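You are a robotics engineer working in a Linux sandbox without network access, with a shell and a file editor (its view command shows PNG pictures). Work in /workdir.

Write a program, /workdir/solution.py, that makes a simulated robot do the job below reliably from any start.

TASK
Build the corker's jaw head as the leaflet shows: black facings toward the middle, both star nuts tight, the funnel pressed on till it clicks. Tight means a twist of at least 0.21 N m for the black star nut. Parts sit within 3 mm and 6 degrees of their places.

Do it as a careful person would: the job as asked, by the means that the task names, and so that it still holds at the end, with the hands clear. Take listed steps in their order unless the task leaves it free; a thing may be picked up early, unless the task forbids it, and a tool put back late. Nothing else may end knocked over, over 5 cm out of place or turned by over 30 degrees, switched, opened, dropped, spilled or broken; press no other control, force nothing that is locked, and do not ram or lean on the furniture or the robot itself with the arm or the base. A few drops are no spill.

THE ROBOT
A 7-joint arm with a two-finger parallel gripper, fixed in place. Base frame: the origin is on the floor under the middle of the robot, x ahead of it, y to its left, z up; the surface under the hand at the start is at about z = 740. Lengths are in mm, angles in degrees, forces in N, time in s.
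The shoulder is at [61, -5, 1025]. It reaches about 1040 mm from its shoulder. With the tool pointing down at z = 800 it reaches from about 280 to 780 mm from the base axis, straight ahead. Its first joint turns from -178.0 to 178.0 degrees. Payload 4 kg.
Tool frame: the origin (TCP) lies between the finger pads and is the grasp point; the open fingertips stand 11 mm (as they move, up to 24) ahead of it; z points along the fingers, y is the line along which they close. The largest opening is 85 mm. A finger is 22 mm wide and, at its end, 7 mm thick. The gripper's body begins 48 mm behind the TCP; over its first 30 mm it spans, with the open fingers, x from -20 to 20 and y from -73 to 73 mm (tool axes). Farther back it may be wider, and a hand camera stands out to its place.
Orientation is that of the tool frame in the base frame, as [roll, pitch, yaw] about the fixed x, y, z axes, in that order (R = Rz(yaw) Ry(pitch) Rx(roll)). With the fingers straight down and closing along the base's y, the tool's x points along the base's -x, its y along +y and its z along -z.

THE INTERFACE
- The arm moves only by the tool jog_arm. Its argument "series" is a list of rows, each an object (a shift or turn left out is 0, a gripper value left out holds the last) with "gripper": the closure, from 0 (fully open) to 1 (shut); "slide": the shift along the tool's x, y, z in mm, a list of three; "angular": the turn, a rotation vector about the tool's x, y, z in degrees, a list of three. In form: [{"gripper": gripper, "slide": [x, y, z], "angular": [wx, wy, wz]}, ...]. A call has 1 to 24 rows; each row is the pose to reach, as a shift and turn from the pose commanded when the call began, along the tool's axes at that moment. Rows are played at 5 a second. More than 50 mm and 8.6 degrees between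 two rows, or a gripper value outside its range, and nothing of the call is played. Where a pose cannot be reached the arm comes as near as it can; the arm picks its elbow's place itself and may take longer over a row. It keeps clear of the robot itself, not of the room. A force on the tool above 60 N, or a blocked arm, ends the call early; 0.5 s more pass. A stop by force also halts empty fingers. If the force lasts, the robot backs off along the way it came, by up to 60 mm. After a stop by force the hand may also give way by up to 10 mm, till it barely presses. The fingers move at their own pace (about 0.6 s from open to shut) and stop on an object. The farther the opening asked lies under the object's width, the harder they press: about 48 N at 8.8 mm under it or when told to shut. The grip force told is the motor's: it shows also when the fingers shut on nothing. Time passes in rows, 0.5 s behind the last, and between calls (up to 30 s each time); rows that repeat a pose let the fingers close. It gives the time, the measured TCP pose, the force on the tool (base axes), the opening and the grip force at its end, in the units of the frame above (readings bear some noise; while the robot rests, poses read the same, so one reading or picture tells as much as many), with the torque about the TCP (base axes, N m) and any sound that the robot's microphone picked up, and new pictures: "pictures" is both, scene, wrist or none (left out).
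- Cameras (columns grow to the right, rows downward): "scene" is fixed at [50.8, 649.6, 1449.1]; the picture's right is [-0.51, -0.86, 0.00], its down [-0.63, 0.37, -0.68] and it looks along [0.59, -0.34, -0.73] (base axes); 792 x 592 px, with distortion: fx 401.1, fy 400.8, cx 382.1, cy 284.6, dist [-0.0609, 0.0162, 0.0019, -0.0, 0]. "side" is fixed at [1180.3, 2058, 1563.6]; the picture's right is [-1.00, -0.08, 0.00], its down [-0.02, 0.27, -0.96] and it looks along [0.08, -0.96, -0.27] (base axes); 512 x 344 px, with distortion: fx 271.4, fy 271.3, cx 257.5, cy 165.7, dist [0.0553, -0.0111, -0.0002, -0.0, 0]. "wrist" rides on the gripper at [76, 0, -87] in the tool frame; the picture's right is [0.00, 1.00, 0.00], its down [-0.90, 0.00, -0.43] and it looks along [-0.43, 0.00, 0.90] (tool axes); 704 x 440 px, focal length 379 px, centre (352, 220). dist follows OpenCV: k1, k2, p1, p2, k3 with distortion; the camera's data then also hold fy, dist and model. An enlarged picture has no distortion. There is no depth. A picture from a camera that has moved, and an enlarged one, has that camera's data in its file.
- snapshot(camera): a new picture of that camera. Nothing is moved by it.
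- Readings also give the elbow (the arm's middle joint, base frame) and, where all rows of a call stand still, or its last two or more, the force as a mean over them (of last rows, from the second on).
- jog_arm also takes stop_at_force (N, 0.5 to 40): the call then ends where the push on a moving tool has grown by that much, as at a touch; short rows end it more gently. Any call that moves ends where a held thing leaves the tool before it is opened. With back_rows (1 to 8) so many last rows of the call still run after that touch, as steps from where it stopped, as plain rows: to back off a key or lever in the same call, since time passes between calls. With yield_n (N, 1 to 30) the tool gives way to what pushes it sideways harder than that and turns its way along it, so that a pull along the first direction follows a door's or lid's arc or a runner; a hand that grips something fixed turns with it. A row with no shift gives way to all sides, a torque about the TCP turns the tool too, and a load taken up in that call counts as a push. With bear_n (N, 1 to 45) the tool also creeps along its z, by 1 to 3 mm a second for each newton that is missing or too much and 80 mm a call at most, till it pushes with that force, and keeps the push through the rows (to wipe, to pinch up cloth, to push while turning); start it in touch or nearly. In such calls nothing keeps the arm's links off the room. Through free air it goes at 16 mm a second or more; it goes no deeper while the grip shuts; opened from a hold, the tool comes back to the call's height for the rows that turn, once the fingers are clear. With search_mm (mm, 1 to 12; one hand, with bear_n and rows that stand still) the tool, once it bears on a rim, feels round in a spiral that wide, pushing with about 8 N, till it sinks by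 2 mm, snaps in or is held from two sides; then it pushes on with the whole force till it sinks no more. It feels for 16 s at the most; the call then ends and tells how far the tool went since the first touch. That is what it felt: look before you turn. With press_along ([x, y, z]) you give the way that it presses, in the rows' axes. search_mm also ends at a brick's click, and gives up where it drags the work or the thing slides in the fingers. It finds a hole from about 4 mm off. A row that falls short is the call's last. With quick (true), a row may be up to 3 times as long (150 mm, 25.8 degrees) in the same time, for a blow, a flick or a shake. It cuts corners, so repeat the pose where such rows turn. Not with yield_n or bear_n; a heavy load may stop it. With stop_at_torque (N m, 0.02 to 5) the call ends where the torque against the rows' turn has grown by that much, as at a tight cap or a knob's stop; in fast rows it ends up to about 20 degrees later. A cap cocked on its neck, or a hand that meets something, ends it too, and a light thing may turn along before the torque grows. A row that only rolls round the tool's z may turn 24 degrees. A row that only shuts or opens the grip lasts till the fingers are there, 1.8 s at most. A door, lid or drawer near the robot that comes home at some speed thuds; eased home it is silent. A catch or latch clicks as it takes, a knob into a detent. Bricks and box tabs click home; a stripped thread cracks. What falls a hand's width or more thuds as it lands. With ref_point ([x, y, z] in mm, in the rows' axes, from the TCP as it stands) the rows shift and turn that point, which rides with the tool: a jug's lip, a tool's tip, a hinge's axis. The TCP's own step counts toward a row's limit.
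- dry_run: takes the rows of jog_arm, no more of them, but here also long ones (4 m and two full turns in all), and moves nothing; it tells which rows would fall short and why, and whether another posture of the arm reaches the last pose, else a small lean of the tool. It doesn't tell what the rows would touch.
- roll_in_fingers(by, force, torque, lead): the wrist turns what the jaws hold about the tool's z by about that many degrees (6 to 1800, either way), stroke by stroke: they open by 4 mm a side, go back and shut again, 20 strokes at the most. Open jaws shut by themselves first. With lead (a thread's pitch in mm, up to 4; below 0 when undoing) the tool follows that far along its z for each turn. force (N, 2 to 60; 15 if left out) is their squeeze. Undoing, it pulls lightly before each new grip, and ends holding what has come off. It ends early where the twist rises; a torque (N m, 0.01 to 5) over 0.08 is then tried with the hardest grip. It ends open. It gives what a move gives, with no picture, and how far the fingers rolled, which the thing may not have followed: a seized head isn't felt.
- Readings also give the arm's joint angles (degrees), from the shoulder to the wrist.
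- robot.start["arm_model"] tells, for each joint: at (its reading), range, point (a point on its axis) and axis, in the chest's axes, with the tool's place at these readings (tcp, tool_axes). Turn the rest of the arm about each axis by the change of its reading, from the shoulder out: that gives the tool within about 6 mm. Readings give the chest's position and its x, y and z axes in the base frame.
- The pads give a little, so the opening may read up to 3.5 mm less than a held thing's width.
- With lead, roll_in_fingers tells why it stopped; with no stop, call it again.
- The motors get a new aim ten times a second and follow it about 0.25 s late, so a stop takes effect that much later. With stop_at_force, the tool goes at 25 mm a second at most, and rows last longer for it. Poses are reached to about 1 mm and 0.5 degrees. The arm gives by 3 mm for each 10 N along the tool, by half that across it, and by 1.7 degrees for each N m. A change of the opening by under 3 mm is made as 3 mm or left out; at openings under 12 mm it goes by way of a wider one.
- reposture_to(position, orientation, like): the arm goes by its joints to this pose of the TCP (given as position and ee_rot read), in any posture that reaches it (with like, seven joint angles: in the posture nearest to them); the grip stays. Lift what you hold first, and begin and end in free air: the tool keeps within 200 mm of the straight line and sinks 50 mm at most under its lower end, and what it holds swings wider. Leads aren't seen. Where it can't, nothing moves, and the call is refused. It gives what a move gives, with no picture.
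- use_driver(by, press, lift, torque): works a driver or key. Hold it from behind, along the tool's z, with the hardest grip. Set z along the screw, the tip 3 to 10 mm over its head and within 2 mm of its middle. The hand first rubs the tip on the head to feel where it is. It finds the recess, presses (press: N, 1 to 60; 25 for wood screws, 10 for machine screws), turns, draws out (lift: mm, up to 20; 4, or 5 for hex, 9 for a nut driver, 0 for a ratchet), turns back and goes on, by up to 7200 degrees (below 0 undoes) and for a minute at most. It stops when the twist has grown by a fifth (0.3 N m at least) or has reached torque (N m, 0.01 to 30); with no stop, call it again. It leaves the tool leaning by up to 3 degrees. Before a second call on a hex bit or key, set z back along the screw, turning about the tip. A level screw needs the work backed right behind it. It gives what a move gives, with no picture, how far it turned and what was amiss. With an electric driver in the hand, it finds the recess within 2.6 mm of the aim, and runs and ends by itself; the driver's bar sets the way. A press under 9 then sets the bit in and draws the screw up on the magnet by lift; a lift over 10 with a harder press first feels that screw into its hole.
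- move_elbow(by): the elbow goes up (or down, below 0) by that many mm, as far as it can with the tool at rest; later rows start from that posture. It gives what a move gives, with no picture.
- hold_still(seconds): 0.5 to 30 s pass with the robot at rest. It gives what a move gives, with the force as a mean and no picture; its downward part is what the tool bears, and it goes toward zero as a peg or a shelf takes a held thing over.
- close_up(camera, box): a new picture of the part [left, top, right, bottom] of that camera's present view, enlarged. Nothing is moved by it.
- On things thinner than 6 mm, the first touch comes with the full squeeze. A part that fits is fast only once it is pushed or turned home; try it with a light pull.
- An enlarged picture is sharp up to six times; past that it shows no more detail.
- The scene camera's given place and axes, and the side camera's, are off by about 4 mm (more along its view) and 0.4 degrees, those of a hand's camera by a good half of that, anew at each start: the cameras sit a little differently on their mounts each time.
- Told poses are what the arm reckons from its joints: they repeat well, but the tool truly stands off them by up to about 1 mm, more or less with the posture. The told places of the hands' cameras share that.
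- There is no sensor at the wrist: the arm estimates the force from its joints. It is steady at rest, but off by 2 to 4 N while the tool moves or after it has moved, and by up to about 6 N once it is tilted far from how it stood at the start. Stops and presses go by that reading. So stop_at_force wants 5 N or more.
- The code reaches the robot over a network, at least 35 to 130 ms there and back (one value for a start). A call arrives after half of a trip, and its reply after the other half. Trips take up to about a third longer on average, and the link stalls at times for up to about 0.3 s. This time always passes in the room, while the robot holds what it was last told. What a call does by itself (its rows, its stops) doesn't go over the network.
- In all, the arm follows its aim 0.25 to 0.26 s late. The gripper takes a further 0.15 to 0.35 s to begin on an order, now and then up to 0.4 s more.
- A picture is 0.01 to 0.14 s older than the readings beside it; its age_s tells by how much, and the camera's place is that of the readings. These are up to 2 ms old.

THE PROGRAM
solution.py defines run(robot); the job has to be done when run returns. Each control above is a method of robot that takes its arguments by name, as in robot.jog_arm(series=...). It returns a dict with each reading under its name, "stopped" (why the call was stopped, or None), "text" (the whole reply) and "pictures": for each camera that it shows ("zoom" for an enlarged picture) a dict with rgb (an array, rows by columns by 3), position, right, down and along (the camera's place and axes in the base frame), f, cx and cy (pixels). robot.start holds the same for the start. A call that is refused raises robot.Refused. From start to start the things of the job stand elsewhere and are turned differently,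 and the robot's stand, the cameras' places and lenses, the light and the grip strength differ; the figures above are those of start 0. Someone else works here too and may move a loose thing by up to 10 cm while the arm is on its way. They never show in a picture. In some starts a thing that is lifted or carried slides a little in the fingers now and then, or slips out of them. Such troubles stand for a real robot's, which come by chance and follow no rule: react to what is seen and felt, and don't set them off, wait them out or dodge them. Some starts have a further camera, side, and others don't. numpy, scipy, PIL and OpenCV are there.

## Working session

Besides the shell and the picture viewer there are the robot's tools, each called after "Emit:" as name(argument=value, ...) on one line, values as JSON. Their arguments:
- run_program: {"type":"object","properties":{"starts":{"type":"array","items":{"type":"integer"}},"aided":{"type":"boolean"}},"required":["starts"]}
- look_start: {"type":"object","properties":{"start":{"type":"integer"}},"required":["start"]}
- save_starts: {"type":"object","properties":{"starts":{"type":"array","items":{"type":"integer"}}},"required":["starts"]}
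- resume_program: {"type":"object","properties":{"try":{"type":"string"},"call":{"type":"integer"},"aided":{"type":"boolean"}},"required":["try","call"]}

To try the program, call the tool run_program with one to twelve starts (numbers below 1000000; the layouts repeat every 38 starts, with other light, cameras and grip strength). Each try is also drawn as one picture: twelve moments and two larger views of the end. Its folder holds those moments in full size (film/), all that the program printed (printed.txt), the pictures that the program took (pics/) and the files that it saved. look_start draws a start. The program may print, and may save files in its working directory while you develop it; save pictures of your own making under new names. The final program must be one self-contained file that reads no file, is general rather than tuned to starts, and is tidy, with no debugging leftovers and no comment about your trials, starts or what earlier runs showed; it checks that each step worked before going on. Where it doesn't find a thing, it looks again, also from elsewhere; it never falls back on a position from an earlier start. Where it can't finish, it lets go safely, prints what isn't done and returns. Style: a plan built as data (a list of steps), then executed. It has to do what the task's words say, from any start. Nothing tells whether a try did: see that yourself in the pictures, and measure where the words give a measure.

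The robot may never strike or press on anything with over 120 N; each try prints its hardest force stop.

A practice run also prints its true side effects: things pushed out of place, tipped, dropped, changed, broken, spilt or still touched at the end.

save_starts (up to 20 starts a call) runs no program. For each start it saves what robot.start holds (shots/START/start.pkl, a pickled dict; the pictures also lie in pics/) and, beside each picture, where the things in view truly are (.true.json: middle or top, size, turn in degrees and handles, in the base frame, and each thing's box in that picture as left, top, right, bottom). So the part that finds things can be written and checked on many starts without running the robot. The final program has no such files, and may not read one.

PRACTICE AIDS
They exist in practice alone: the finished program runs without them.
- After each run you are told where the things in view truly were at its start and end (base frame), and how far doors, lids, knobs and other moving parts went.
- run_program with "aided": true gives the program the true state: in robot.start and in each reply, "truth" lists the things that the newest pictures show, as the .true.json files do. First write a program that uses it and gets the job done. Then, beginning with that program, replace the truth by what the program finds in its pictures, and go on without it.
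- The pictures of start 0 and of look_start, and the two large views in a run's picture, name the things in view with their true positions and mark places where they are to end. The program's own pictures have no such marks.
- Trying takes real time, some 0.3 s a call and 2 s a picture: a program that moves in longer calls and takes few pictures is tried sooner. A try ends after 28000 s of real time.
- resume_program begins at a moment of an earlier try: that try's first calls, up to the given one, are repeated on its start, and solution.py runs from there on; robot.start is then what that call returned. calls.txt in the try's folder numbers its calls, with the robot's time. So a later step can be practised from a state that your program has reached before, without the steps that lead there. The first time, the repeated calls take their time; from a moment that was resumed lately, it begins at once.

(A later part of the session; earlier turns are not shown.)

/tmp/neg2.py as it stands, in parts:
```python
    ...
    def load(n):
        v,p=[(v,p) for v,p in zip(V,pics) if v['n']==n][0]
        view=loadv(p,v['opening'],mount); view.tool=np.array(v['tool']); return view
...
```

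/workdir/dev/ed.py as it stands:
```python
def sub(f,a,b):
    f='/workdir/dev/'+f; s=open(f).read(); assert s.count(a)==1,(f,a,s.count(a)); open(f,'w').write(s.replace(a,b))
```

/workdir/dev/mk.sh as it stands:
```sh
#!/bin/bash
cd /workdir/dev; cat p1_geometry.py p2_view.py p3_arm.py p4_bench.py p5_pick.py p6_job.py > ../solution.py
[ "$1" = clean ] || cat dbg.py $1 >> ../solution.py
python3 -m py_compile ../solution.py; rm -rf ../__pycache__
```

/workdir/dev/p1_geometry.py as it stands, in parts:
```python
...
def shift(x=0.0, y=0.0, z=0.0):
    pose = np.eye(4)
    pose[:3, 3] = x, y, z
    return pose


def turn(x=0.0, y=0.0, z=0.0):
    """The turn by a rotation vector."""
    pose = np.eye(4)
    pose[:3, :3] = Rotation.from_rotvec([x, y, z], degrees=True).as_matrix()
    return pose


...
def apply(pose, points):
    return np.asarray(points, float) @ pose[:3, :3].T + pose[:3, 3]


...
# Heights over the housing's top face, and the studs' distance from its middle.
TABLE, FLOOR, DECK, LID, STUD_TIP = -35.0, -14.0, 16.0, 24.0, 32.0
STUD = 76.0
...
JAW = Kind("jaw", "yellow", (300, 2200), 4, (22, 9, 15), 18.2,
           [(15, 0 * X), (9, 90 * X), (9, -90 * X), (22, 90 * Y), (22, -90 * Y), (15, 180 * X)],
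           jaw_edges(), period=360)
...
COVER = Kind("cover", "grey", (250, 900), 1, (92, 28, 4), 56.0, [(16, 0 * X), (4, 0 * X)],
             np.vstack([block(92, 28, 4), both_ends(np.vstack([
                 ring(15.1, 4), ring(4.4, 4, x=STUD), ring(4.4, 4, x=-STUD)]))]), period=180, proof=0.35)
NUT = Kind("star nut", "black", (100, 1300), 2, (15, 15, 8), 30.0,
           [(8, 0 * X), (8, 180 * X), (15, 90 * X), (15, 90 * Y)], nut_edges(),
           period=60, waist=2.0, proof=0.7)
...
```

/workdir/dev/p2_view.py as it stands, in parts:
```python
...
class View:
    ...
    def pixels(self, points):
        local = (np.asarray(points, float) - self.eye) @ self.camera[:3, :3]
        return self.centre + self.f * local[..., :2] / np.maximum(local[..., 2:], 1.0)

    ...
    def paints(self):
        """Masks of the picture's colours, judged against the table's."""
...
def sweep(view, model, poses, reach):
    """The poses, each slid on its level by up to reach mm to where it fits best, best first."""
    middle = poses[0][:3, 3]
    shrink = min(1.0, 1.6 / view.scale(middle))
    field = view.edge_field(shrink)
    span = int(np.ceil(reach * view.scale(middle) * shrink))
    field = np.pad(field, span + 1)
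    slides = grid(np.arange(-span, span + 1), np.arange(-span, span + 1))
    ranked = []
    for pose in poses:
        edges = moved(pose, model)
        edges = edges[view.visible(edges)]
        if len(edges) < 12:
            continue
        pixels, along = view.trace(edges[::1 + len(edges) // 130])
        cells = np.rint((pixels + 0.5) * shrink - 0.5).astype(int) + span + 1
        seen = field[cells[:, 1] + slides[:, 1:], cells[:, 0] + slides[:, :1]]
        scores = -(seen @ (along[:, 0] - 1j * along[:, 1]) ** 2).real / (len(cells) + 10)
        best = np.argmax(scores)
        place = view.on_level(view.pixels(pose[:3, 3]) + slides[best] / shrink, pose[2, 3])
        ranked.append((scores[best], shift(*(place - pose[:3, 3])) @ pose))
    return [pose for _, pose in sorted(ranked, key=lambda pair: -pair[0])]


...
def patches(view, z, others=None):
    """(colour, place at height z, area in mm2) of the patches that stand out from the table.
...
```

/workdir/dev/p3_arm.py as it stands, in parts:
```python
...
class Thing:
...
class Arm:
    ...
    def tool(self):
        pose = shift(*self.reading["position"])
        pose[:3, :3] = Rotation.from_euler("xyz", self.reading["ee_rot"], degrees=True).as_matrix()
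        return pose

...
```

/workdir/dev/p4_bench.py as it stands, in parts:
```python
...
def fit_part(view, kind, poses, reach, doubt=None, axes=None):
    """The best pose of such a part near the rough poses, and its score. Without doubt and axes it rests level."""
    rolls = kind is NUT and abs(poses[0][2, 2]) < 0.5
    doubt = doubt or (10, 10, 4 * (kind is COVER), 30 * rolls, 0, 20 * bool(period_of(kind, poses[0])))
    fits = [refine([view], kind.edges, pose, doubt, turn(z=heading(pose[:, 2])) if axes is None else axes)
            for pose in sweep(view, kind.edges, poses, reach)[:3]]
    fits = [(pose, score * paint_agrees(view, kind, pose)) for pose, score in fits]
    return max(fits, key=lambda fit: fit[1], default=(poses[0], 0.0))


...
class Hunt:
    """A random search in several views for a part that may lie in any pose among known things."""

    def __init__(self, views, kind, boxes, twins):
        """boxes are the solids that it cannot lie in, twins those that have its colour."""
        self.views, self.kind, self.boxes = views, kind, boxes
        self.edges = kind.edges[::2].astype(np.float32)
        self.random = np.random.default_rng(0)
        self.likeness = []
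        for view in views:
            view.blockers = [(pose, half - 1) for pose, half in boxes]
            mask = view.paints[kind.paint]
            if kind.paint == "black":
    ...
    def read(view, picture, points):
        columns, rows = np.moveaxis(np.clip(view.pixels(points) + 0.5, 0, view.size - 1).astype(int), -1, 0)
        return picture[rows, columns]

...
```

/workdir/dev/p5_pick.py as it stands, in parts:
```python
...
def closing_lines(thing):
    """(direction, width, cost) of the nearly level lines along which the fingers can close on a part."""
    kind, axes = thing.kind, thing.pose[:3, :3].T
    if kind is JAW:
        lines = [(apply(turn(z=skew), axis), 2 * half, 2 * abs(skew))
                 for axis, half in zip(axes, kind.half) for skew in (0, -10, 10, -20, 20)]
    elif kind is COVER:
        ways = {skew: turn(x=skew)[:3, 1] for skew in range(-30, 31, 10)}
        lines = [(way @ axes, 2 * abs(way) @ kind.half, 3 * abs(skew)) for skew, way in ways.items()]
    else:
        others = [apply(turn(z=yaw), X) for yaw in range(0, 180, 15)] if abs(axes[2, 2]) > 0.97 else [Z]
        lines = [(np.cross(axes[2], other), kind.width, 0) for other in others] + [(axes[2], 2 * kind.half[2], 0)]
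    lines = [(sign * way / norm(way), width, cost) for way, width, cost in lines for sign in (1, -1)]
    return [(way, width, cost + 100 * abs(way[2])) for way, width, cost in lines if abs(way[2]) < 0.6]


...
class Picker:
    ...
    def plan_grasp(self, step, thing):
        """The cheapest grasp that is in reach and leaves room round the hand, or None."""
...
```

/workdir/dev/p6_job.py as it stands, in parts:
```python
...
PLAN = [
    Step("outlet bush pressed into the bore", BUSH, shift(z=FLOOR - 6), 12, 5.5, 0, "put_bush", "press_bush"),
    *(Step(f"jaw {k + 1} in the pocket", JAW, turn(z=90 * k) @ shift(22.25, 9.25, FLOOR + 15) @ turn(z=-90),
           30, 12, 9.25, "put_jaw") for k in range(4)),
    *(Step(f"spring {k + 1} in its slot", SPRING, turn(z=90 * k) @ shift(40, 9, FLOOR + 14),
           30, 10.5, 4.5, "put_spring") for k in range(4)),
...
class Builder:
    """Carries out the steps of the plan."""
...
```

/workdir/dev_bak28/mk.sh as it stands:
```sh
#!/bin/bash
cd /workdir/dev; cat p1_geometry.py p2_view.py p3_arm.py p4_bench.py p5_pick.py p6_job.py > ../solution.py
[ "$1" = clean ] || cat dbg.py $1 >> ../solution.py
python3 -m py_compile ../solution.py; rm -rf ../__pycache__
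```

```bash
cd /workdir/dev && python3 - <<'E'
from ed import sub
sub('p5_pick.py','''    if kind is JAW:
        lines = [(apply(turn(z=skew), axis), 2 * half, 2 * abs(skew))
                 for axis, half in zip(axes, kind.half) for skew in (0, -10, 10, -20, 20)]
    elif kind is COVER:
        ways = {skew: turn(x=skew)[:3, 1] for skew in range(-30, 31, 10)}
        lines = [(way @ axes, 2 * abs(way) @ kind.half, 3 * abs(skew)) for skew, way in ways.items()]
    else:
        others = [apply(turn(z=yaw), X) for yaw in range(0, 180, 15)] if abs(axes[2, 2]) > 0.97 else [Z]
        lines = [(np.cross(axes[2], other), kind.width, 0) for other in others] + [(axes[2], 2 * kind.half[2], 0)]
''','''    if kind is JAW:
        lines = [(apply(turn(z=skew), axis), 2 * half, 2 * abs(skew))
                 for axis, half in zip(axes, kind.half) for skew in (0, -10, 10, -20, 20)]
    elif kind is COVER:
        ways = {skew: turn(x=skew)[:3, 1] for skew in range(-30, 31, 10)}
        lines = [(way @ axes, 2 * abs(way) @ kind.half, 3 * abs(skew)) for skew, way in ways.items()]
    elif abs(axes[2, 2]) > 0.97:
        lines = [(np.cross(axes[2], apply(turn(z=yaw), X)), kind.width, 0) for yaw in range(0, 180, 15)]
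    else:
        lines = [(apply(turn(z=skew), np.cross(axes[2], Z)), kind.width, 8 * abs(skew)) for skew in (0, -15, 15)]
        lines.append((axes[2], 2 * kind.half[2], 0))
''')
E
cat > /tmp/cov4.py <<'E'
import pickle
exec(open('/tmp/cov3.py').read().split('def case')[0])
d=pickle.load(open('/workdir/runs/034_start90/hunt1185.pkl','rb')); pose=d['result'][0]
b=Builder(R); bench=b.bench; bench.bare[:]=True; bench.housing=d['boxes'][0][0]@shift(-35,0,24.5); bench.built=PLAN[:11]
t=Thing(NUT,pose); bench.things=[t]; t0=time.time(); g=b.picker.plan_grasp(PLAN[11],t); print(time.time()-t0,g and (g.tool[:3],g.width,g.opening,(inv(g.tool)@pose)[:3,2:]))
E
python3 /tmp/cov4.py; timeout 500 python3 /tmp/cov3.py 30
```

```text
5.5158843994140625 (array([[  1. ,  -0.2,   0. , 485.2],
       [ -0.2,  -1. ,   0. ,  80.8],
       [  0. ,   0. ,  -1. , 773.7]]), 30.0, 40.0, array([[-1. , 12.4],
       [-0.3,  0.5],
       [-0. , 18.4]]))
outlet bush 30 30 fails by rest [] t max 9.3
jaw 30 30 fails by rest [] t max 6.4
spring 30 30 fails by rest [] t max 4.9
star nut 30 30 fails by rest [] t max 10.3
funnel 30 30 fails by rest [] t max 2.8
```

```bash
cd /workdir/dev && python3 mkres.py 034_start90:69 034_start91:97 034_start90:1172 && ./mk.sh x5.py && tail -22 ../solution.py | cut -c1-150 | head -5
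```

```text
    Exception.__init__(self, *a); L('TROUBLE', _spy[0].n, *a); print(_spy[0].n, *a)
Trouble.__init__ = _trouble
_spy = []
_run = run
def run(robot):
```

```bash
cd /workdir/dev && cat mk.sh; grep -n "CASES" ../solution.py | cut -c1-80
```

```text
#!/bin/bash
cd /workdir/dev; cat p1_geometry.py p2_view.py p3_arm.py p4_bench.py p5_pick.py p6_job.py > ../solution.py
[ "$1" = clean ] || cat dbg.py $1 >> ../solution.py
python3 -m py_compile ../solution.py; rm -rf ../__pycache__
1863:CASES=[{'pos': [569.9, 150.7, 856.7], 'h': [570.1, 150.6, 775.0, 0.0, 0.0],
1865:    c=min(CASES,key=lambda c:norm(np.subtract(c['pos'],robot.start['positio
```

Emit:
resume_program(try="034_start90", call=69, aided=true)

```text
start 90: the program ran to its end; ended at 183 s after 70 calls; force stops 0; side effects: none; picture: runs/035_start90/film.png
truly, at the start (base frame, mm): outlet bush middle [709.0, 377.0, 746.0], turned -12.0 degrees; brass corker jaw middle [472.0, 391.0, 755.0], turned 157.0 degrees; red jaw spring middle [671.0, 56.0, 754.0], turned -33.0 degrees; brass corker jaw middle [741.0, 266.0, 755.0], turned 52.0 degrees; red jaw spring middle [596.0, -113.0, 754.0], turned 153.0 degrees; brass corker jaw middle [696.0, 117.0, 755.0], turned -118.0 degrees; red jaw spring middle [485.0, -194.0, 754.0], turned -133.0 degrees; brass corker jaw middle [360.0, 239.0, 755.0], turned 56.0 degrees; red jaw spring middle [791.0, 88.0, 754.0], turned -50.0 degrees; jaw cover middle [742.0, -123.0, 756.0], turned -112.0 degrees; black star nut middle [425.0, 96.0, 748.0], turned -109.0 degrees; black star nut middle [431.0, -28.0, 748.0], turned 52.0 degrees; cork guide funnel middle [544.0, 444.0, 757.0], turned -102.0 degrees; jaw housing middle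 [570.0, 150.0, 776.0], turned -90.0 degrees
truly, at the end (base frame, mm): outlet bush middle [571.0, 150.0, 755.0], turned -47.0 degrees; brass corker jaw middle [472.0, 391.0, 755.0], turned 157.0 degrees; red jaw spring middle [671.0, 56.0, 754.0], turned -33.0 degrees; brass corker jaw middle [741.0, 266.0, 755.0], turned 52.0 degrees; red jaw spring middle [596.0, -113.0, 754.0], turned 153.0 degrees; brass corker jaw middle [696.0, 117.0, 755.0], turned -118.0 degrees; red jaw spring middle [485.0, -194.0, 754.0], turned -133.0 degrees; brass corker jaw middle [360.0, 239.0, 755.0], turned 56.0 degrees; red jaw spring middle [791.0, 88.0, 754.0], turned -50.0 degrees; jaw cover middle [742.0, -123.0, 756.0], turned -112.0 degrees; black star nut middle [425.0, 96.0, 748.0], turned -109.0 degrees; black star nut middle [431.0, -28.0, 748.0], turned 52.0 degrees; cork guide funnel middle [544.0, 444.0, 757.0], turned -102.0 degrees; jaw housing middle [570.0, 150.0, 776.0], turned -90.0 degrees; plate rest middle [742.0, -123.0, 746.0], turned -112.0 degrees; leaflet middle [929.0, 140.0, 873.0], turned -89.0 degrees
DONE
```

Emit:
resume_program(try="034_start91", call=97, aided=true)

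```text
start 91: the program ran to its end; ended at 211 s after 84 calls; force stops 0; side effects: none; picture: runs/036_start91/film.png
truly, at the start (base frame, mm): outlet bush middle [524.0, 149.0, 746.0], turned 101.0 degrees; brass corker jaw middle [482.0, 386.0, 755.0], turned -96.0 degrees; red jaw spring middle [586.0, -73.0, 754.0], turned 66.0 degrees; brass corker jaw middle [764.0, 406.0, 755.0], turned 100.0 degrees; red jaw spring middle [752.0, 11.0, 754.0], turned 158.0 degrees; brass corker jaw middle [477.0, 245.0, 755.0], turned -119.0 degrees; red jaw spring middle [418.0, 9.0, 754.0], turned 59.0 degrees; brass corker jaw middle [664.0, 368.0, 755.0], turned 175.0 degrees; red jaw spring middle [507.0, 85.0, 754.0], turned -175.0 degrees; jaw cover middle [698.0, -264.0, 756.0], turned -72.0 degrees; black star nut middle [434.0, 67.0, 748.0], turned 144.0 degrees; black star nut middle [453.0, -70.0, 748.0], turned -70.0 degrees; cork guide funnel middle [772.0, 129.0, 757.0], turned -75.0 degrees; jaw housing middle [620.0, 50.0, 776.0], turned -90.0 degrees
truly, at the end (base frame, mm): outlet bush middle [621.0, 50.0, 755.0], turned -74.0 degrees; brass corker jaw middle [482.0, 386.0, 755.0], turned -96.0 degrees; red jaw spring middle [586.0, -73.0, 754.0], turned 66.0 degrees; brass corker jaw middle [764.0, 406.0, 755.0], turned 100.0 degrees; brass corker jaw middle [477.0, 245.0, 755.0], turned -119.0 degrees; red jaw spring middle [418.0, 9.0, 754.0], turned 59.0 degrees; brass corker jaw middle [664.0, 368.0, 755.0], turned 175.0 degrees; red jaw spring middle [507.0, 85.0, 754.0], turned -175.0 degrees; jaw cover middle [698.0, -264.0, 756.0], turned -72.0 degrees; black star nut middle [434.0, 67.0, 748.0], turned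 144.0 degrees; black star nut middle [453.0, -70.0, 748.0], turned -70.0 degrees; cork guide funnel middle [772.0, 129.0, 757.0], turned -75.0 degrees; jaw housing middle [620.0, 50.0, 776.0], turned -90.0 degrees; leaflet middle [974.0, 62.0, 873.0], turned -98.0 degrees
DONE
```

Emit:
resume_program(try="034_start90", call=1172, aided=true)

```text
start 90: the program ran to its end; ended at 2253 s after 123 calls; force stops 0; side effects: none; picture: runs/037_start90/film.png
truly, at the start (base frame, mm): outlet bush middle [709.0, 377.0, 746.0], turned -12.0 degrees; brass corker jaw middle [472.0, 391.0, 755.0], turned 157.0 degrees; red jaw spring middle [671.0, 56.0, 754.0], turned -33.0 degrees; brass corker jaw middle [741.0, 266.0, 755.0], turned 52.0 degrees; red jaw spring middle [596.0, -113.0, 754.0], turned 153.0 degrees; brass corker jaw middle [696.0, 117.0, 755.0], turned -118.0 degrees; red jaw spring middle [485.0, -194.0, 754.0], turned -133.0 degrees; brass corker jaw middle [360.0, 239.0, 755.0], turned 56.0 degrees; red jaw spring middle [791.0, 88.0, 754.0], turned -50.0 degrees; jaw cover middle [742.0, -123.0, 756.0], turned -112.0 degrees; black star nut middle [425.0, 96.0, 748.0], turned -109.0 degrees; black star nut middle [431.0, -28.0, 748.0], turned 52.0 degrees; cork guide funnel middle [544.0, 444.0, 757.0], turned -102.0 degrees; jaw housing middle [570.0, 150.0, 776.0], turned -90.0 degrees
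truly, at the end (base frame, mm): brass corker jaw middle [561.0, 172.0, 776.0], turned 0.0 degrees; red jaw spring middle [530.0, 141.0, 775.0], turned -33.0 degrees; brass corker jaw middle [579.0, 127.0, 776.0], turned 180.0 degrees; brass corker jaw middle [548.0, 141.0, 776.0], turned 90.0 degrees; red jaw spring middle [610.0, 158.0, 775.0], turned -118.0 degrees; brass corker jaw middle [592.0, 159.0, 776.0], turned -90.0 degrees; jaw cover middle [570.0, 149.0, 795.0], turned 90.0 degrees; black star nut middle [569.0, 74.0, 807.0], turned -42.0 degrees; black star nut middle [571.0, 226.0, 807.0], turned -100.0 degrees; cork guide funnel middle [544.0, 444.0, 757.0], turned -102.0 degrees; jaw housing middle [570.0, 150.0, 776.0], turned -90.0 degrees; plate rest middle [742.0, -123.0, 746.0], turned -112.0 degrees; leaflet middle [929.0, 140.0, 873.0], turned -89.0 degrees
DONE
```

```bash
cd /workdir/dev && python3 - <<'E'
from ed import sub
sub('p2_view.py','''    return [pose for _, pose in sorted(ranked, key=lambda pair: -pair[0])]''','''    return [pose for _, pose in sorted(ranked, key=lambda pair: -pair[0])] or poses[:1]''')
sub('p4_bench.py','''    return max(fits, key=lambda fit: fit[1], default=(poses[0], 0.0))''','''    return max(fits, key=lambda fit: fit[1])''')
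E
./mk.sh clean; cd ..; wc -l solution.py; awk 'length>120{print FILENAME":"FNR": "length": "$0}' dev/p*.py; python3 - <<'E'
import ast,re
s=open('/workdir/solution.py').read(); t=ast.parse(s)
names=set()
for n in ast.walk(t):
    if isinstance(n,(ast.FunctionDef,ast.ClassDef)): names.add(n.name)
    if isinstance(n,ast.Name) and isinstance(n.ctx,ast.Store): names.add(n.id)
    if isinstance(n,ast.Attribute) and isinstance(n.ctx,ast.Store): names.add(n.attr)
    if isinstance(n,ast.alias): names.add((n.asname or n.name).split('.')[0])
    if isinstance(n,ast.arg): names.add(n.arg)
print([n for n in names if len(re.findall(r'\b'+n+r'\b',s))<2])
for f in ast.walk(t):
    if isinstance(f,ast.FunctionDef):
        st={n.id for n in ast.walk(f) if isinstance(n,ast.Name) and isinstance(n.ctx,ast.Store)}|{a.arg for a in f.args.args}
        ld={n.id for n in ast.walk(f) if isinstance(n,ast.Name) and isinstance(n.ctx,ast.Load)}
        u=st-ld-{'_','self'}
        if u: print(f.name,u)
E
grep -n -i -E "trial|start [0-9]|run [0-9]|earlier|debug|todo|open\(" solution.py
```

```text
1781 solution.py
dev/p2_view.py:212: 124:     masks["dark"] = view.paints["grey"] & (green < 0.72 * light) & (green < 0.62 * cv2.dilate(green, np.ones((span, span))))
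dev/p4_bench.py:148: 132:         for count, children, share in ((500, 24, 1), (300, 32, 0.8), (150, 48, 0.6), (80, 64, 0.45), (40, 96, 0.3), (16, 160, 0.2)):
dev/p4_bench.py:322: 124:         seen = [(colour, place, area, view.pixels(place)) for colour, place, area in patches(view, self.table + 15, others)]
['STUD_TIP']
```

```bash
cd /workdir/dev && python3 - <<'E'
from ed import sub
sub('p2_view.py','''    masks["dark"] = view.paints["grey"] & (green < 0.72 * light) & (green < 0.62 * cv2.dilate(green, np.ones((span, span))))
''','''    brightest = cv2.dilate(green, np.ones((span, span)))
    masks["dark"] = view.paints["grey"] & (green < 0.72 * light) & (green < 0.62 * brightest)
''')
sub('p4_bench.py','''        for count, children, share in ((500, 24, 1), (300, 32, 0.8), (150, 48, 0.6), (80, 64, 0.45), (40, 96, 0.3), (16, 160, 0.2)):
''','''        for count, children, share in self.GENERATIONS:
''')
sub('p4_bench.py','''    """A random search in several views for a part that may lie in any pose among known things."""
''','''    """A random search in several views for a part that may lie in any pose among known things."""
    # How many poses are kept, how many variants each of them gets, and how coarse these are.
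    GENERATIONS = (500, 24, 1), (300, 32, 0.8), (150, 48, 0.6), (80, 64, 0.45), (40, 96, 0.3), (16, 160, 0.2)
''')
sub('p4_bench.py','''        seen = [(colour, place, area, view.pixels(place)) for colour, place, area in patches(view, self.table + 15, others)]
''','''        seen = [(colour, place, area, view.pixels(place))
                for colour, place, area in patches(view, self.table + 15, others)]
''')
sub('p1_geometry.py','''TABLE, FLOOR, DECK, LID, STUD_TIP = -35.0, -14.0, 16.0, 24.0, 32.0''','''TABLE, FLOOR, DECK, LID = -35.0, -14.0, 16.0, 24.0''')
E
./mk.sh; rm -rf ../dev_bak37; cp -r ../dev ../dev_bak37; cat ev.sh; tail -5 ../solution.py
```

```text
#!/bin/bash
# events of a run without the plain moves
/workdir/dev/lg.sh $1 "${2:-STEP}" 420 | grep -vE '^ \. [0-9]+ jog_ [0-9]+ (\[|\{.stop_at_force)|^ housing' | sed -E 's/T -?[0-9.]+ //'
Trouble.__init__ = _trouble
_spy = []
_run = run
def run(robot):
    t = _time.process_time(); s = _Spy(robot); _spy[:] = [s]; _run(s); L('END pics', s.pic, 'cpu', _time.process_time() - t)
```

Emit:
run_program(starts=[152,153,154,155,156,157,158,159,160,161], aided=true)

```text
start 152: the program ran to its end; ended at 859 s after 411 calls; force stops 0; side effects: none; picture: runs/038_start152/film.png
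truly, at the start (base frame, mm): outlet bush middle [704.0, 241.0, 746.0], turned 126.0 degrees; brass corker jaw middle [503.0, 332.0, 755.0], turned 124.0 degrees; red jaw spring middle [735.0, -326.0, 754.0], turned 149.0 degrees; brass corker jaw middle [395.0, 180.0, 755.0], turned -136.0 degrees; red jaw spring middle [722.0, -198.0, 754.0], turned 32.0 degrees; brass corker jaw middle [433.0, 107.0, 755.0], turned 76.0 degrees; red jaw spring middle [599.0, -175.0, 754.0], turned -77.0 degrees; brass corker jaw middle [684.0, 340.0, 755.0], turned 39.0 degrees; red jaw spring middle [479.0, 39.0, 754.0], turned 42.0 degrees; jaw cover middle [658.0, -251.0, 756.0], turned -90.0 degrees; black star nut middle [420.0, 17.0, 748.0], turned 64.0 degrees; black star nut middle [397.0, -156.0, 748.0], turned -119.0 degrees; cork guide funnel middle [719.0, 97.0, 757.0], turned -28.0 degrees; jaw housing middle [570.0, 0.0, 776.0], turned -90.0 degrees
truly, at the end (base frame, mm): outlet bush middle [570.0, -1.0, 755.0], turned 105.0 degrees; brass corker jaw middle [547.0, -10.0, 776.0], turned 89.0 degrees; brass corker jaw middle [592.0, 9.0, 776.0], turned -91.0 degrees; red jaw spring middle [530.0, -10.0, 775.0], turned 46.0 degrees; brass corker jaw middle [561.0, 22.0, 776.0], turned 0.0 degrees; brass corker jaw middle [579.0, -23.0, 776.0], turned 180.0 degrees; red jaw spring middle [610.0, 8.0, 775.0], turned 41.0 degrees; jaw cover middle [570.0, -1.0, 795.0], turned -90.0 degrees; black star nut middle [571.0, 75.0, 807.0], turned -97.0 degrees; black star nut middle [569.0, -77.0, 807.0], turned 82.0 degrees; cork guide funnel middle [570.0, -1.0, 810.0], turned -43.0 degrees; jaw housing middle [570.0, -1.0, 776.0], turned -91.0 degrees; plate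 rest middle [658.0, -251.0, 746.0], turned -90.0 degrees; leaflet middle [890.0, 30.0, 873.0], turned -93.0 degrees

start 153: the program ran to its end; ended at 881 s after 426 calls; force stops 0; side effects: none; picture: runs/038_start153/film.png
truly, at the start (base frame, mm): outlet bush middle [754.0, 163.0, 746.0], turned -85.0 degrees; brass corker jaw middle [519.0, 180.0, 755.0], turned 106.0 degrees; red jaw spring middle [432.0, 96.0, 754.0], turned 118.0 degrees; brass corker jaw middle [616.0, 285.0, 755.0], turned 34.0 degrees; red jaw spring middle [513.0, -68.0, 754.0], turned 61.0 degrees; brass corker jaw middle [693.0, 292.0, 755.0], turned -58.0 degrees; red jaw spring middle [473.0, 117.0, 754.0], turned 170.0 degrees; brass corker jaw middle [824.0, 240.0, 755.0], turned 44.0 degrees; red jaw spring middle [650.0, -201.0, 754.0], turned 28.0 degrees; jaw cover middle [738.0, -117.0, 756.0], turned -80.0 degrees; black star nut middle [563.0, -229.0, 748.0], turned -110.0 degrees; black star nut middle [685.0, -251.0, 748.0], turned 93.0 degrees; cork guide funnel middle [757.0, 59.0, 757.0], turned 152.0 degrees; jaw housing middle [620.0, 100.0, 776.0], turned -90.0 degrees; plate rest middle [738.0, -117.0, 746.0], turned -80.0 degrees
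truly, at the end (base frame, mm): outlet bush middle [620.0, 100.0, 755.0], turned -74.0 degrees; brass corker jaw middle [642.0, 109.0, 776.0], turned -90.0 degrees; red jaw spring middle [660.0, 108.0, 775.0], turned 102.0 degrees; brass corker jaw middle [611.0, 122.0, 776.0], turned 0.0 degrees; red jaw spring middle [580.0, 91.0, 775.0], turned 61.0 degrees; brass corker jaw middle [598.0, 90.0, 776.0], turned 90.0 degrees; brass corker jaw middle [629.0, 77.0, 776.0], turned 180.0 degrees; jaw cover middle [619.0, 99.0, 795.0], turned -90.0 degrees; black star nut middle [620.0, 175.0, 807.0], turned 140.0 degrees; black star nut middle [619.0, 23.0, 807.0], turned -161.0 degrees; cork guide funnel middle [619.0, 99.0, 810.0], turned 152.0 degrees; jaw housing middle [620.0, 99.0, 776.0], turned -90.0 degrees; plate rest middle [738.0, -117.0, 746.0], turned -80.0 degrees
54 the outlet bush is not well gripped

start 154: the program ran to its end; ended at 932 s after 452 calls; force stops 0; side effects: none; picture: runs/038_start154/film.png
truly, at the start (base frame, mm): outlet bush middle [698.0, 351.0, 746.0], turned 33.0 degrees; brass corker jaw middle [570.0, 305.0, 755.0], turned 159.0 degrees; red jaw spring middle [809.0, 55.0, 754.0], turned 147.0 degrees; brass corker jaw middle [634.0, 224.0, 755.0], turned 171.0 degrees; red jaw spring middle [715.0, -62.0, 754.0], turned -60.0 degrees; brass corker jaw middle [734.0, 58.0, 755.0], turned -120.0 degrees; red jaw spring middle [681.0, -259.0, 754.0], turned -80.0 degrees; brass corker jaw middle [768.0, 180.0, 755.0], turned 124.0 degrees; red jaw spring middle [752.0, -306.0, 754.0], turned -169.0 degrees; jaw cover middle [591.0, -174.0, 756.0], turned -108.0 degrees; black star nut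 middle [746.0, -12.0, 748.0], turned -155.0 degrees; black star nut middle [695.0, -160.0, 748.0], turned -52.0 degrees; cork guide funnel middle [477.0, 362.0, 757.0], turned 25.0 degrees; jaw housing middle [620.0, 50.0, 776.0], turned -90.0 degrees
truly, at the end (base frame, mm): outlet bush middle [621.0, 50.0, 755.0], turned 15.0 degrees; brass corker jaw middle [643.0, 59.0, 776.0], turned -90.0 degrees; red jaw spring middle [581.0, 40.0, 775.0], turned 147.0 degrees; brass corker jaw middle [612.0, 72.0, 776.0], turned 0.0 degrees; red jaw spring middle [661.0, 59.0, 775.0], turned -60.0 degrees; brass corker jaw middle [598.0, 41.0, 776.0], turned 90.0 degrees; brass corker jaw middle [630.0, 27.0, 776.0], turned 180.0 degrees; jaw cover middle [620.0, 49.0, 795.0], turned 90.0 degrees; black star nut middle [620.0, -26.0, 807.0], turned 21.0 degrees; black star nut middle [621.0, 126.0, 807.0], turned 141.0 degrees; cork guide funnel middle [620.0, 49.0, 810.0], turned -6.0 degrees; jaw housing middle [620.0, 50.0, 776.0], turned -90.0 degrees; plate rest middle [591.0, -174.0, 746.0], turned -108.0 degrees

start 155: the program ran to its end; ended at 958 s after 471 calls; force stops 0; side effects: none; picture: runs/038_start155/film.png
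truly, at the start (base frame, mm): outlet bush middle [494.0, 157.0, 746.0], turned 128.0 degrees; brass corker jaw middle [594.0, 568.0, 755.0], turned -150.0 degrees; red jaw spring middle [790.0, -24.0, 754.0], turned 102.0 degrees; brass corker jaw middle [417.0, 267.0, 755.0], turned 172.0 degrees; red jaw spring middle [682.0, 23.0, 754.0], turned -109.0 degrees; brass corker jaw middle [820.0, 116.0, 755.0], turned -126.0 degrees; red jaw spring middle [516.0, 276.0, 754.0], turned -119.0 degrees; brass corker jaw middle [821.0, 486.0, 755.0], turned -173.0 degrees; red jaw spring middle [480.0, -68.0, 754.0], turned -35.0 degrees; jaw cover middle [650.0, -106.0, 756.0], turned -57.0 degrees; black star nut middle [729.0, 118.0, 748.0], turned 123.0 degrees; black star nut middle [699.0, -311.0, 748.0], turned -29.0 degrees; cork guide funnel middle [567.0, 451.0, 757.0], turned 45.0 degrees
truly, at the end (base frame, mm): outlet bush middle [620.0, 150.0, 755.0], turned 110.0 degrees; brass corker jaw middle [611.0, 172.0, 776.0], turned -1.0 degrees; brass corker jaw middle [643.0, 159.0, 776.0], turned -91.0 degrees; red jaw spring middle [581.0, 141.0, 775.0], turned 174.0 degrees; brass corker jaw middle [598.0, 141.0, 776.0], turned 90.0 degrees; brass corker jaw middle [629.0, 128.0, 776.0], turned 179.0 degrees; red jaw spring middle [660.0, 159.0, 775.0], turned -21.0 degrees; jaw cover middle [619.0, 151.0, 795.0], turned -91.0 degrees; black star nut middle [621.0, 226.0, 807.0], turned -38.0 degrees; black star nut middle [619.0, 74.0, 807.0], turned -159.0 degrees; cork guide funnel middle [619.0, 151.0, 810.0], turned -1.0 degrees; jaw housing middle [620.0, 150.0, 776.0], turned -91.0 degrees; plate rest middle [650.0, -106.0, 746.0], turned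 -57.0 degrees

start 156: the program ran to its end; ended at 825 s after 395 calls; force stops 0; side effects: none; picture: runs/038_start156/film.png
truly, at the start (base frame, mm): outlet bush middle [472.0, 123.0, 746.0], turned 127.0 degrees; brass corker jaw middle [391.0, 66.0, 755.0], turned 116.0 degrees; red jaw spring middle [463.0, -91.0, 754.0], turned -152.0 degrees; brass corker jaw middle [560.0, 223.0, 755.0], turned 8.0 degrees; red jaw spring middle [394.0, -334.0, 754.0], turned 142.0 degrees; brass corker jaw middle [402.0, -41.0, 755.0], turned 17.0 degrees; red jaw spring middle [542.0, -262.0, 754.0], turned -107.0 degrees; brass corker jaw middle [379.0, 230.0, 755.0], turned 101.0 degrees; red jaw spring middle [578.0, -326.0, 754.0], turned -27.0 degrees; jaw cover middle [669.0, -253.0, 756.0], turned -79.0 degrees; black star nut middle [522.0, -497.0, 748.0], turned -21.0 degrees; black star nut middle [550.0, -187.0, 748.0], turned -115.0 degrees; cork guide funnel middle [653.0, 191.0, 757.0], turned 103.0 degrees; jaw housing middle [570.0, 0.0, 776.0], turned -90.0 degrees; plate rest middle [669.0, -253.0, 746.0], turned -79.0 degrees
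truly, at the end (base frame, mm): outlet bush middle [570.0, 0.0, 755.0], turned 107.0 degrees; brass corker jaw middle [592.0, 9.0, 776.0], turned -90.0 degrees; red jaw spring middle [610.0, 9.0, 775.0], turned -137.0 degrees; brass corker jaw middle [579.0, -22.0, 776.0], turned -180.0 degrees; red jaw spring middle [562.0, 40.0, 775.0], turned 97.0 degrees; brass corker jaw middle [561.0, 23.0, 776.0], turned -1.0 degrees; red jaw spring middle [530.0, -8.0, 775.0], turned -77.0 degrees; brass corker jaw middle [548.0, -9.0, 776.0], turned 89.0 degrees; red jaw spring middle [579.0, -40.0, 775.0], turned 93.0 degrees; jaw cover middle [571.0, 1.0, 795.0], turned -90.0 degrees; black star nut middle [570.0, -76.0, 807.0], turned -158.0 degrees; black star nut middle [571.0, 76.0, 807.0], turned 82.0 degrees; cork guide funnel middle [571.0, 1.0, 810.0], turned 88.0 degrees; jaw housing middle [570.0, 0.0, 776.0], turned -90.0 degrees; plate rest middle [669.0, -253.0, 746.0], turned -79.0 degrees; leaflet middle [880.0, -15.0, 873.0], turned -76.0 degrees

start 157: the program ran to its end; ended at 883 s after 422 calls; force stops 0; side effects: none; picture: runs/038_start157/film.png
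truly, at the start (base frame, mm): outlet bush middle [707.0, 10.0, 746.0], turned -88.0 degrees; brass corker jaw middle [330.0, 196.0, 755.0], turned -60.0 degrees; red jaw spring middle [406.0, -135.0, 754.0], turned -149.0 degrees; brass corker jaw middle [732.0, 152.0, 755.0], turned -12.0 degrees; red jaw spring middle [511.0, -444.0, 754.0], turned -19.0 degrees; brass corker jaw middle [581.0, 163.0, 755.0], turned 131.0 degrees; red jaw spring middle [632.0, -360.0, 754.0], turned 85.0 degrees; brass corker jaw middle [687.0, 67.0, 755.0], turned 140.0 degrees; red jaw spring middle [449.0, -184.0, 754.0], turned -108.0 degrees; jaw cover middle [695.0, -242.0, 756.0], turned -128.0 degrees; black star nut middle [451.0, -60.0, 748.0], turned 123.0 degrees; black star nut middle [475.0, -374.0, 748.0], turned 103.0 degrees; cork guide funnel middle [436.0, 59.0, 757.0], turned -6.0 degrees; plate rest middle [695.0, -242.0, 746.0], turned -128.0 degrees; jaw housing middle [570.0, 0.0, 776.0], turned -90.0 degrees
truly, at the end (base frame, mm): outlet bush middle [570.0, 0.0, 755.0], turned -55.0 degrees; brass corker jaw middle [592.0, 9.0, 776.0], turned -90.0 degrees; red jaw spring middle [609.0, 8.0, 775.0], turned -134.0 degrees; brass corker jaw middle [579.0, -23.0, 776.0], turned -180.0 degrees; red jaw spring middle [529.0, -10.0, 775.0], turned 26.0 degrees; brass corker jaw middle [560.0, 22.0, 776.0], turned 0.0 degrees; brass corker jaw middle [548.0, -10.0, 776.0], turned 90.0 degrees; jaw cover middle [570.0, -1.0, 795.0], turned 90.0 degrees; black star nut middle [570.0, 75.0, 807.0], turned -40.0 degrees; black star nut middle [570.0, -77.0, 807.0], turned -41.0 degrees; cork guide funnel middle [570.0, -1.0, 810.0], turned -20.0 degrees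; jaw housing middle [570.0, -1.0, 776.0], turned -90.0 degrees; plate rest middle [695.0, -242.0, 746.0], turned -128.0 degrees

start 158: the program ran to its end; ended at 1005 s after 501 calls; force stops 0; side effects: none; picture: runs/038_start158/film.png
truly, at the start (base frame, mm): outlet bush middle [353.0, 373.0, 746.0], turned 117.0 degrees; brass corker jaw middle [769.0, 108.0, 755.0], turned 60.0 degrees; red jaw spring middle [577.0, -293.0, 754.0], turned -20.0 degrees; brass corker jaw middle [764.0, 235.0, 755.0], turned -83.0 degrees; red jaw spring middle [606.0, 257.0, 754.0], turned -101.0 degrees; brass corker jaw middle [415.0, 315.0, 755.0], turned 16.0 degrees; red jaw spring middle [762.0, 32.0, 754.0], turned 147.0 degrees; brass corker jaw middle [746.0, 370.0, 755.0], turned 61.0 degrees; red jaw spring middle [509.0, 158.0, 754.0], turned 28.0 degrees; jaw cover middle [640.0, -178.0, 756.0], turned -90.0 degrees; black star nut middle [556.0, -159.0, 748.0], turned 124.0 degrees; black star nut middle [515.0, -56.0, 748.0], turned 84.0 degrees; cork guide funnel middle [445.0, 162.0, 757.0], turned 81.0 degrees; jaw housing middle [620.0, 100.0, 776.0], turned -90.0 degrees; plate rest middle [640.0, -178.0, 746.0], turned -90.0 degrees
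truly, at the end (base frame, mm): outlet bush middle [621.0, 100.0, 755.0], turned 105.0 degrees; brass corker jaw middle [611.0, 123.0, 776.0], turned 0.0 degrees; red jaw spring middle [659.0, 109.0, 775.0], turned -114.0 degrees; brass corker jaw middle [598.0, 91.0, 776.0], turned 90.0 degrees; brass corker jaw middle [642.0, 109.0, 776.0], turned -91.0 degrees; brass corker jaw middle [629.0, 78.0, 776.0], turned -180.0 degrees; red jaw spring middle [580.0, 91.0, 775.0], turned -78.0 degrees; jaw cover middle [619.0, 100.0, 795.0], turned -90.0 degrees; black star nut middle [619.0, 24.0, 807.0], turned -40.0 degrees; black star nut middle [621.0, 176.0, 807.0], turned -99.0 degrees; cork guide funnel middle [619.0, 100.0, 810.0], turned 66.0 degrees; jaw housing middle [620.0, 100.0, 776.0], turned -90.0 degrees; plate rest middle [640.0, -178.0, 746.0], turned -90.0 degrees
153 the jaw slipped out of the fingers
189 the jaw slipped out of the fingers
267 the spring slid in the fingers

start 159: the program ran to its end; ended at 888 s after 435 calls; force stops 0; side effects: none; picture: runs/038_start159/film.png
truly, at the start (base frame, mm): outlet bush middle [627.0, 401.0, 746.0], turned -17.0 degrees; brass corker jaw middle [674.0, 277.0, 755.0], turned -77.0 degrees; red jaw spring middle [426.0, 88.0, 754.0], turned 54.0 degrees; brass corker jaw middle [722.0, 173.0, 755.0], turned -79.0 degrees; red jaw spring middle [630.0, -265.0, 754.0], turned 91.0 degrees; brass corker jaw middle [506.0, 380.0, 755.0], turned -17.0 degrees; red jaw spring middle [666.0, -4.0, 754.0], turned 114.0 degrees; brass corker jaw middle [643.0, 525.0, 755.0], turned -122.0 degrees; red jaw spring middle [375.0, -264.0, 754.0], turned -30.0 degrees; jaw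 cover middle [636.0, -141.0, 756.0], turned -113.0 degrees; black star nut middle [370.0, -48.0, 748.0], turned 163.0 degrees; black star nut middle [422.0, -276.0, 748.0], turned 124.0 degrees; cork guide funnel middle [356.0, 477.0, 757.0], turned 89.0 degrees; jaw housing middle [570.0, 150.0, 776.0], turned -90.0 degrees; plate rest middle [636.0, -141.0, 746.0], turned -113.0 degrees
truly, at the end (base frame, mm): outlet bush middle [571.0, 149.0, 755.0], turned -46.0 degrees; brass corker jaw middle [561.0, 172.0, 776.0], turned 0.0 degrees; brass corker jaw middle [548.0, 140.0, 776.0], turned 90.0 degrees; red jaw spring middle [530.0, 141.0, 775.0], turned -14.0 degrees; brass corker jaw middle [592.0, 159.0, 776.0], turned -90.0 degrees; brass corker jaw middle [579.0, 127.0, 776.0], turned 180.0 degrees; red jaw spring middle [610.0, 158.0, 775.0], turned 16.0 degrees; jaw cover middle [570.0, 150.0, 795.0], turned 90.0 degrees; black star nut middle [571.0, 225.0, 807.0], turned 23.0 degrees; black star nut middle [570.0, 73.0, 807.0], turned 20.0 degrees; cork guide funnel middle [570.0, 150.0, 810.0], turned 29.0 degrees; jaw housing middle [570.0, 149.0, 776.0], turned -90.0 degrees; plate rest middle [637.0, -141.0, 746.0], turned -113.0 degrees
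196 the spring slid in the fingers

start 160: the program ran to its end; ended at 972 s after 475 calls; force stops 0; side effects: none; picture: runs/038_start160/film.png
truly, at the start (base frame, mm): outlet bush middle [566.0, 29.0, 746.0], turned -164.0 degrees; brass corker jaw middle [716.0, 339.0, 755.0], turned -28.0 degrees; red jaw spring middle [476.0, -152.0, 754.0], turned 76.0 degrees; brass corker jaw middle [699.0, 547.0, 755.0], turned -37.0 degrees; red jaw spring middle [577.0, -57.0, 754.0], turned -127.0 degrees; brass corker jaw middle [529.0, 465.0, 755.0], turned 58.0 degrees; red jaw spring middle [500.0, -9.0, 754.0], turned -158.0 degrees; brass corker jaw middle [452.0, 228.0, 755.0], turned 123.0 degrees; red jaw spring middle [692.0, 200.0, 754.0], turned 26.0 degrees; jaw cover middle [658.0, -51.0, 756.0], turned -83.0 degrees; black star nut middle [742.0, -35.0, 748.0], turned 45.0 degrees; black star nut middle [569.0, -124.0, 748.0], turned 80.0 degrees; cork guide funnel middle [432.0, 343.0, 757.0], turned -22.0 degrees; jaw housing middle [570.0, 200.0, 776.0], turned -90.0 degrees
truly, at the end (base frame, mm): outlet bush middle [571.0, 200.0, 755.0], turned -165.0 degrees; brass corker jaw middle [548.0, 191.0, 776.0], turned 89.0 degrees; red jaw spring middle [561.0, 240.0, 775.0], turned 2.0 degrees; brass corker jaw middle [579.0, 177.0, 776.0], turned 179.0 degrees; red jaw spring middle [530.0, 191.0, 775.0], turned -138.0 degrees; brass corker jaw middle [561.0, 222.0, 776.0], turned -1.0 degrees; red jaw spring middle [610.0, 209.0, 775.0], turned -159.0 degrees; brass corker jaw middle [592.0, 209.0, 776.0], turned -91.0 degrees; red jaw spring middle [579.0, 160.0, 775.0], turned 100.0 degrees; jaw cover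 middle [571.0, 200.0, 795.0], turned -90.0 degrees; black star nut middle [569.0, 124.0, 807.0], turned 134.0 degrees; black star nut middle [571.0, 276.0, 807.0], turned 150.0 degrees; cork guide funnel middle [571.0, 200.0, 810.0], turned -68.0 degrees; plate rest middle [658.0, -51.0, 746.0], turned -83.0 degrees; jaw housing middle [570.0, 200.0, 776.0], turned -91.0 degrees
102 the jaw slipped out of the fingers
208 the jaw slipped out of the fingers

start 161: the program ran to its end; ended at 840 s after 411 calls; force stops 0; side effects: none; picture: runs/038_start161/film.png
truly, at the start (base frame, mm): outlet bush middle [721.0, 70.0, 746.0], turned 19.0 degrees; brass corker jaw middle [336.0, 222.0, 755.0], turned 132.0 degrees; red jaw spring middle [450.0, 137.0, 754.0], turned -152.0 degrees; brass corker jaw middle [638.0, 354.0, 755.0], turned -133.0 degrees; red jaw spring middle [672.0, 66.0, 754.0], turned -128.0 degrees; brass corker jaw middle [722.0, 366.0, 755.0], turned 31.0 degrees; red jaw spring middle [742.0, 227.0, 754.0], turned 99.0 degrees; brass corker jaw middle [555.0, 298.0, 755.0], turned -161.0 degrees; red jaw spring middle [653.0, -39.0, 754.0], turned -50.0 degrees; jaw cover middle [629.0, -165.0, 756.0], turned -89.0 degrees; black star nut middle [717.0, -85.0, 748.0], turned 70.0 degrees; black star nut middle [438.0, 65.0, 748.0], turned 122.0 degrees; cork guide funnel middle [445.0, 364.0, 757.0], turned -93.0 degrees; plate rest middle [629.0, -165.0, 746.0], turned -89.0 degrees; jaw housing middle [570.0, 100.0, 776.0], turned -90.0 degrees
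truly, at the end (base frame, mm): outlet bush middle [570.0, 100.0, 755.0], turned 16.0 degrees; brass corker jaw middle [592.0, 109.0, 776.0], turned -90.0 degrees; red jaw spring middle [610.0, 109.0, 775.0], turned -168.0 degrees; brass corker jaw middle [547.0, 91.0, 776.0], turned 90.0 degrees; red jaw spring middle [530.0, 92.0, 775.0], turned -128.0 degrees; brass corker jaw middle [579.0, 78.0, 776.0], turned 180.0 degrees; red jaw spring middle [578.0, 60.0, 775.0], turned 130.0 degrees; brass corker jaw middle [561.0, 123.0, 776.0], turned 0.0 degrees; jaw cover middle [570.0, 101.0, 795.0], turned -91.0 degrees; black star nut middle [569.0, 24.0, 807.0], turned -100.0 degrees; black star nut middle [570.0, 176.0, 807.0], turned -38.0 degrees; cork guide funnel middle [570.0, 101.0, 810.0], turned -138.0 degrees; jaw housing middle [570.0, 100.0, 776.0], turned -90.0 degrees; plate rest middle [629.0, -165.0, 746.0], turned -89.0 degrees
```

```bash
cd /workdir/runs && grep -B14 -A3 "TROUBLE 54" 038_start153/log.txt | sed -E 's/ q \[[^]]*\]//' | cut -c1-190; for r in 038_*; do echo -n "$r: "; grep -E "^  stroke" $r/log.txt | awk '{printf "%s ",$2}'; grep -c -i "snap\b.*\|click" $r/log.txt; done; grep -h -o -i "heard[^|]*" 038_*/log.txt | sort | uniq -c | sort -rn | head
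```

```text
  fit v45 cover [ 737.4 -116.7  756.4  100.5    0. ] 0.96
  fit v44 star nut [ 737.3 -122.   747.9   12.9    0. ] 0.43
  fit v46 outlet bush [616.4  99.9 745.9   0.    0. ] 0.28
  fit v46 star nut [617.9  96.9 747.9  12.1   0. ] 0.09
  fit v47 outlet bush [ 708.9 -186.1  745.9    0.     0. ] 0.12
STEP outlet bush pressed into the bore 0
  plan_grasp G[753.9 162.4 770.2  15.  180. ] w23.0 o45 True
   . 48 jog_ 6  [753.9, 162.1, 865.6] [179.9, -0.1, 14.9] F [-0.9, -1.4, 0.9] T -0.1 w 45.1 0.1 t 54 
   . 49 jog_ 2  [755.1, 162.3, 810.2] [179.9, -0.1, 14.9] F [-0.1, -0.6, 1.5] T 0.17 w 45.1 0.0 t 55 
  fit v50 outlet bush [751.9 162.1 745.9   0.    0. ] 0.95
   . 51 jog_ 1  [751.2, 162.4, 809.8] [179.9, -0.1, 14.9] F [0.4, -0.4, 0.7] T 0.06 w 45.1 0.2 t 55 
   . 52 jog_ 16 {'stop_at_force': 10} [751.6, 161.8, 770.3] [179.9, 0.0, 14.9] F [0.9, 0.1, 0.4] T 0.09 w 45.1 0.0 t 59 
   . 53 jog_ 1  [751.6, 161.9, 770.3] [179.9, 0.0, 14.9] F [0.8, 0.1, 0.5] T 0.1 w 14.3 0.1 t 60 
   . 54 jog_ 1  [751.6, 161.9, 770.3] [179.9, 0.0, 14.9] F [0.8, 0.2, 0.5] T 0.09 w 45.1 0.0 t 62 
TROUBLE 54 the outlet bush is not well gripped
   . 55 jog_ 4  [751.4, 161.7, 865.3] [179.9, 0.0, 15.0] F [0.3, -0.8, -0.9] T -0.11 w 45.1 0.0 t 63 
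STEP outlet bush pressed into the bore 1
   . 56 jog_ 1  [751.4, 162.0, 877.0] [179.9, 0.1, 14.9] F [0.4, -0.2, -0.3] T 0.07 w 45.1 0.1 t 64 
038_start152: 0.13 0.58 0.16 0.54 2
038_start153: 0.06 0.54 0.09 0.59 2
038_start154: -0.07 0.3 -0.19 0.39 2
038_start155: 0.14 0.62 0.16 0.54 2
038_start156: 0.05 0.55 0.14 0.44 2
038_start157: 0.21 0.69 0.18 0.62 2
038_start158: 0.1 0.48 0.09 0.49 2
038_start159: 0.16 0.49 0.11 0.59 2
038_start160: 0.06 0.5 0.08 0.49 2
038_start161: 0.19 0.61 0.14 0.68 2
     10 heard: snap
      1 heard: thud 
```

```bash
cd /workdir/dev && ./mk.sh clean && tail -14 ../solution.py && md5sum ../solution.py
```

```text
        self.bench.visit(480, 0, 260, 0)


def run(robot):
    builder = Builder(robot)
    try:
        builder.carry_out(PLAN)
    except GiveUp as reason:
        left = ", ".join(step.name for step in builder.undone(PLAN))
        print(f"Stopped because {reason}. Not done: {left}.")
    try:
        builder.persist(builder.withdraw)
    except GiveUp as reason:
        print(f"The hand is not clear because {reason}.")
b80e6565a892477a4c80b892bbdcb733  ../solution.py
```

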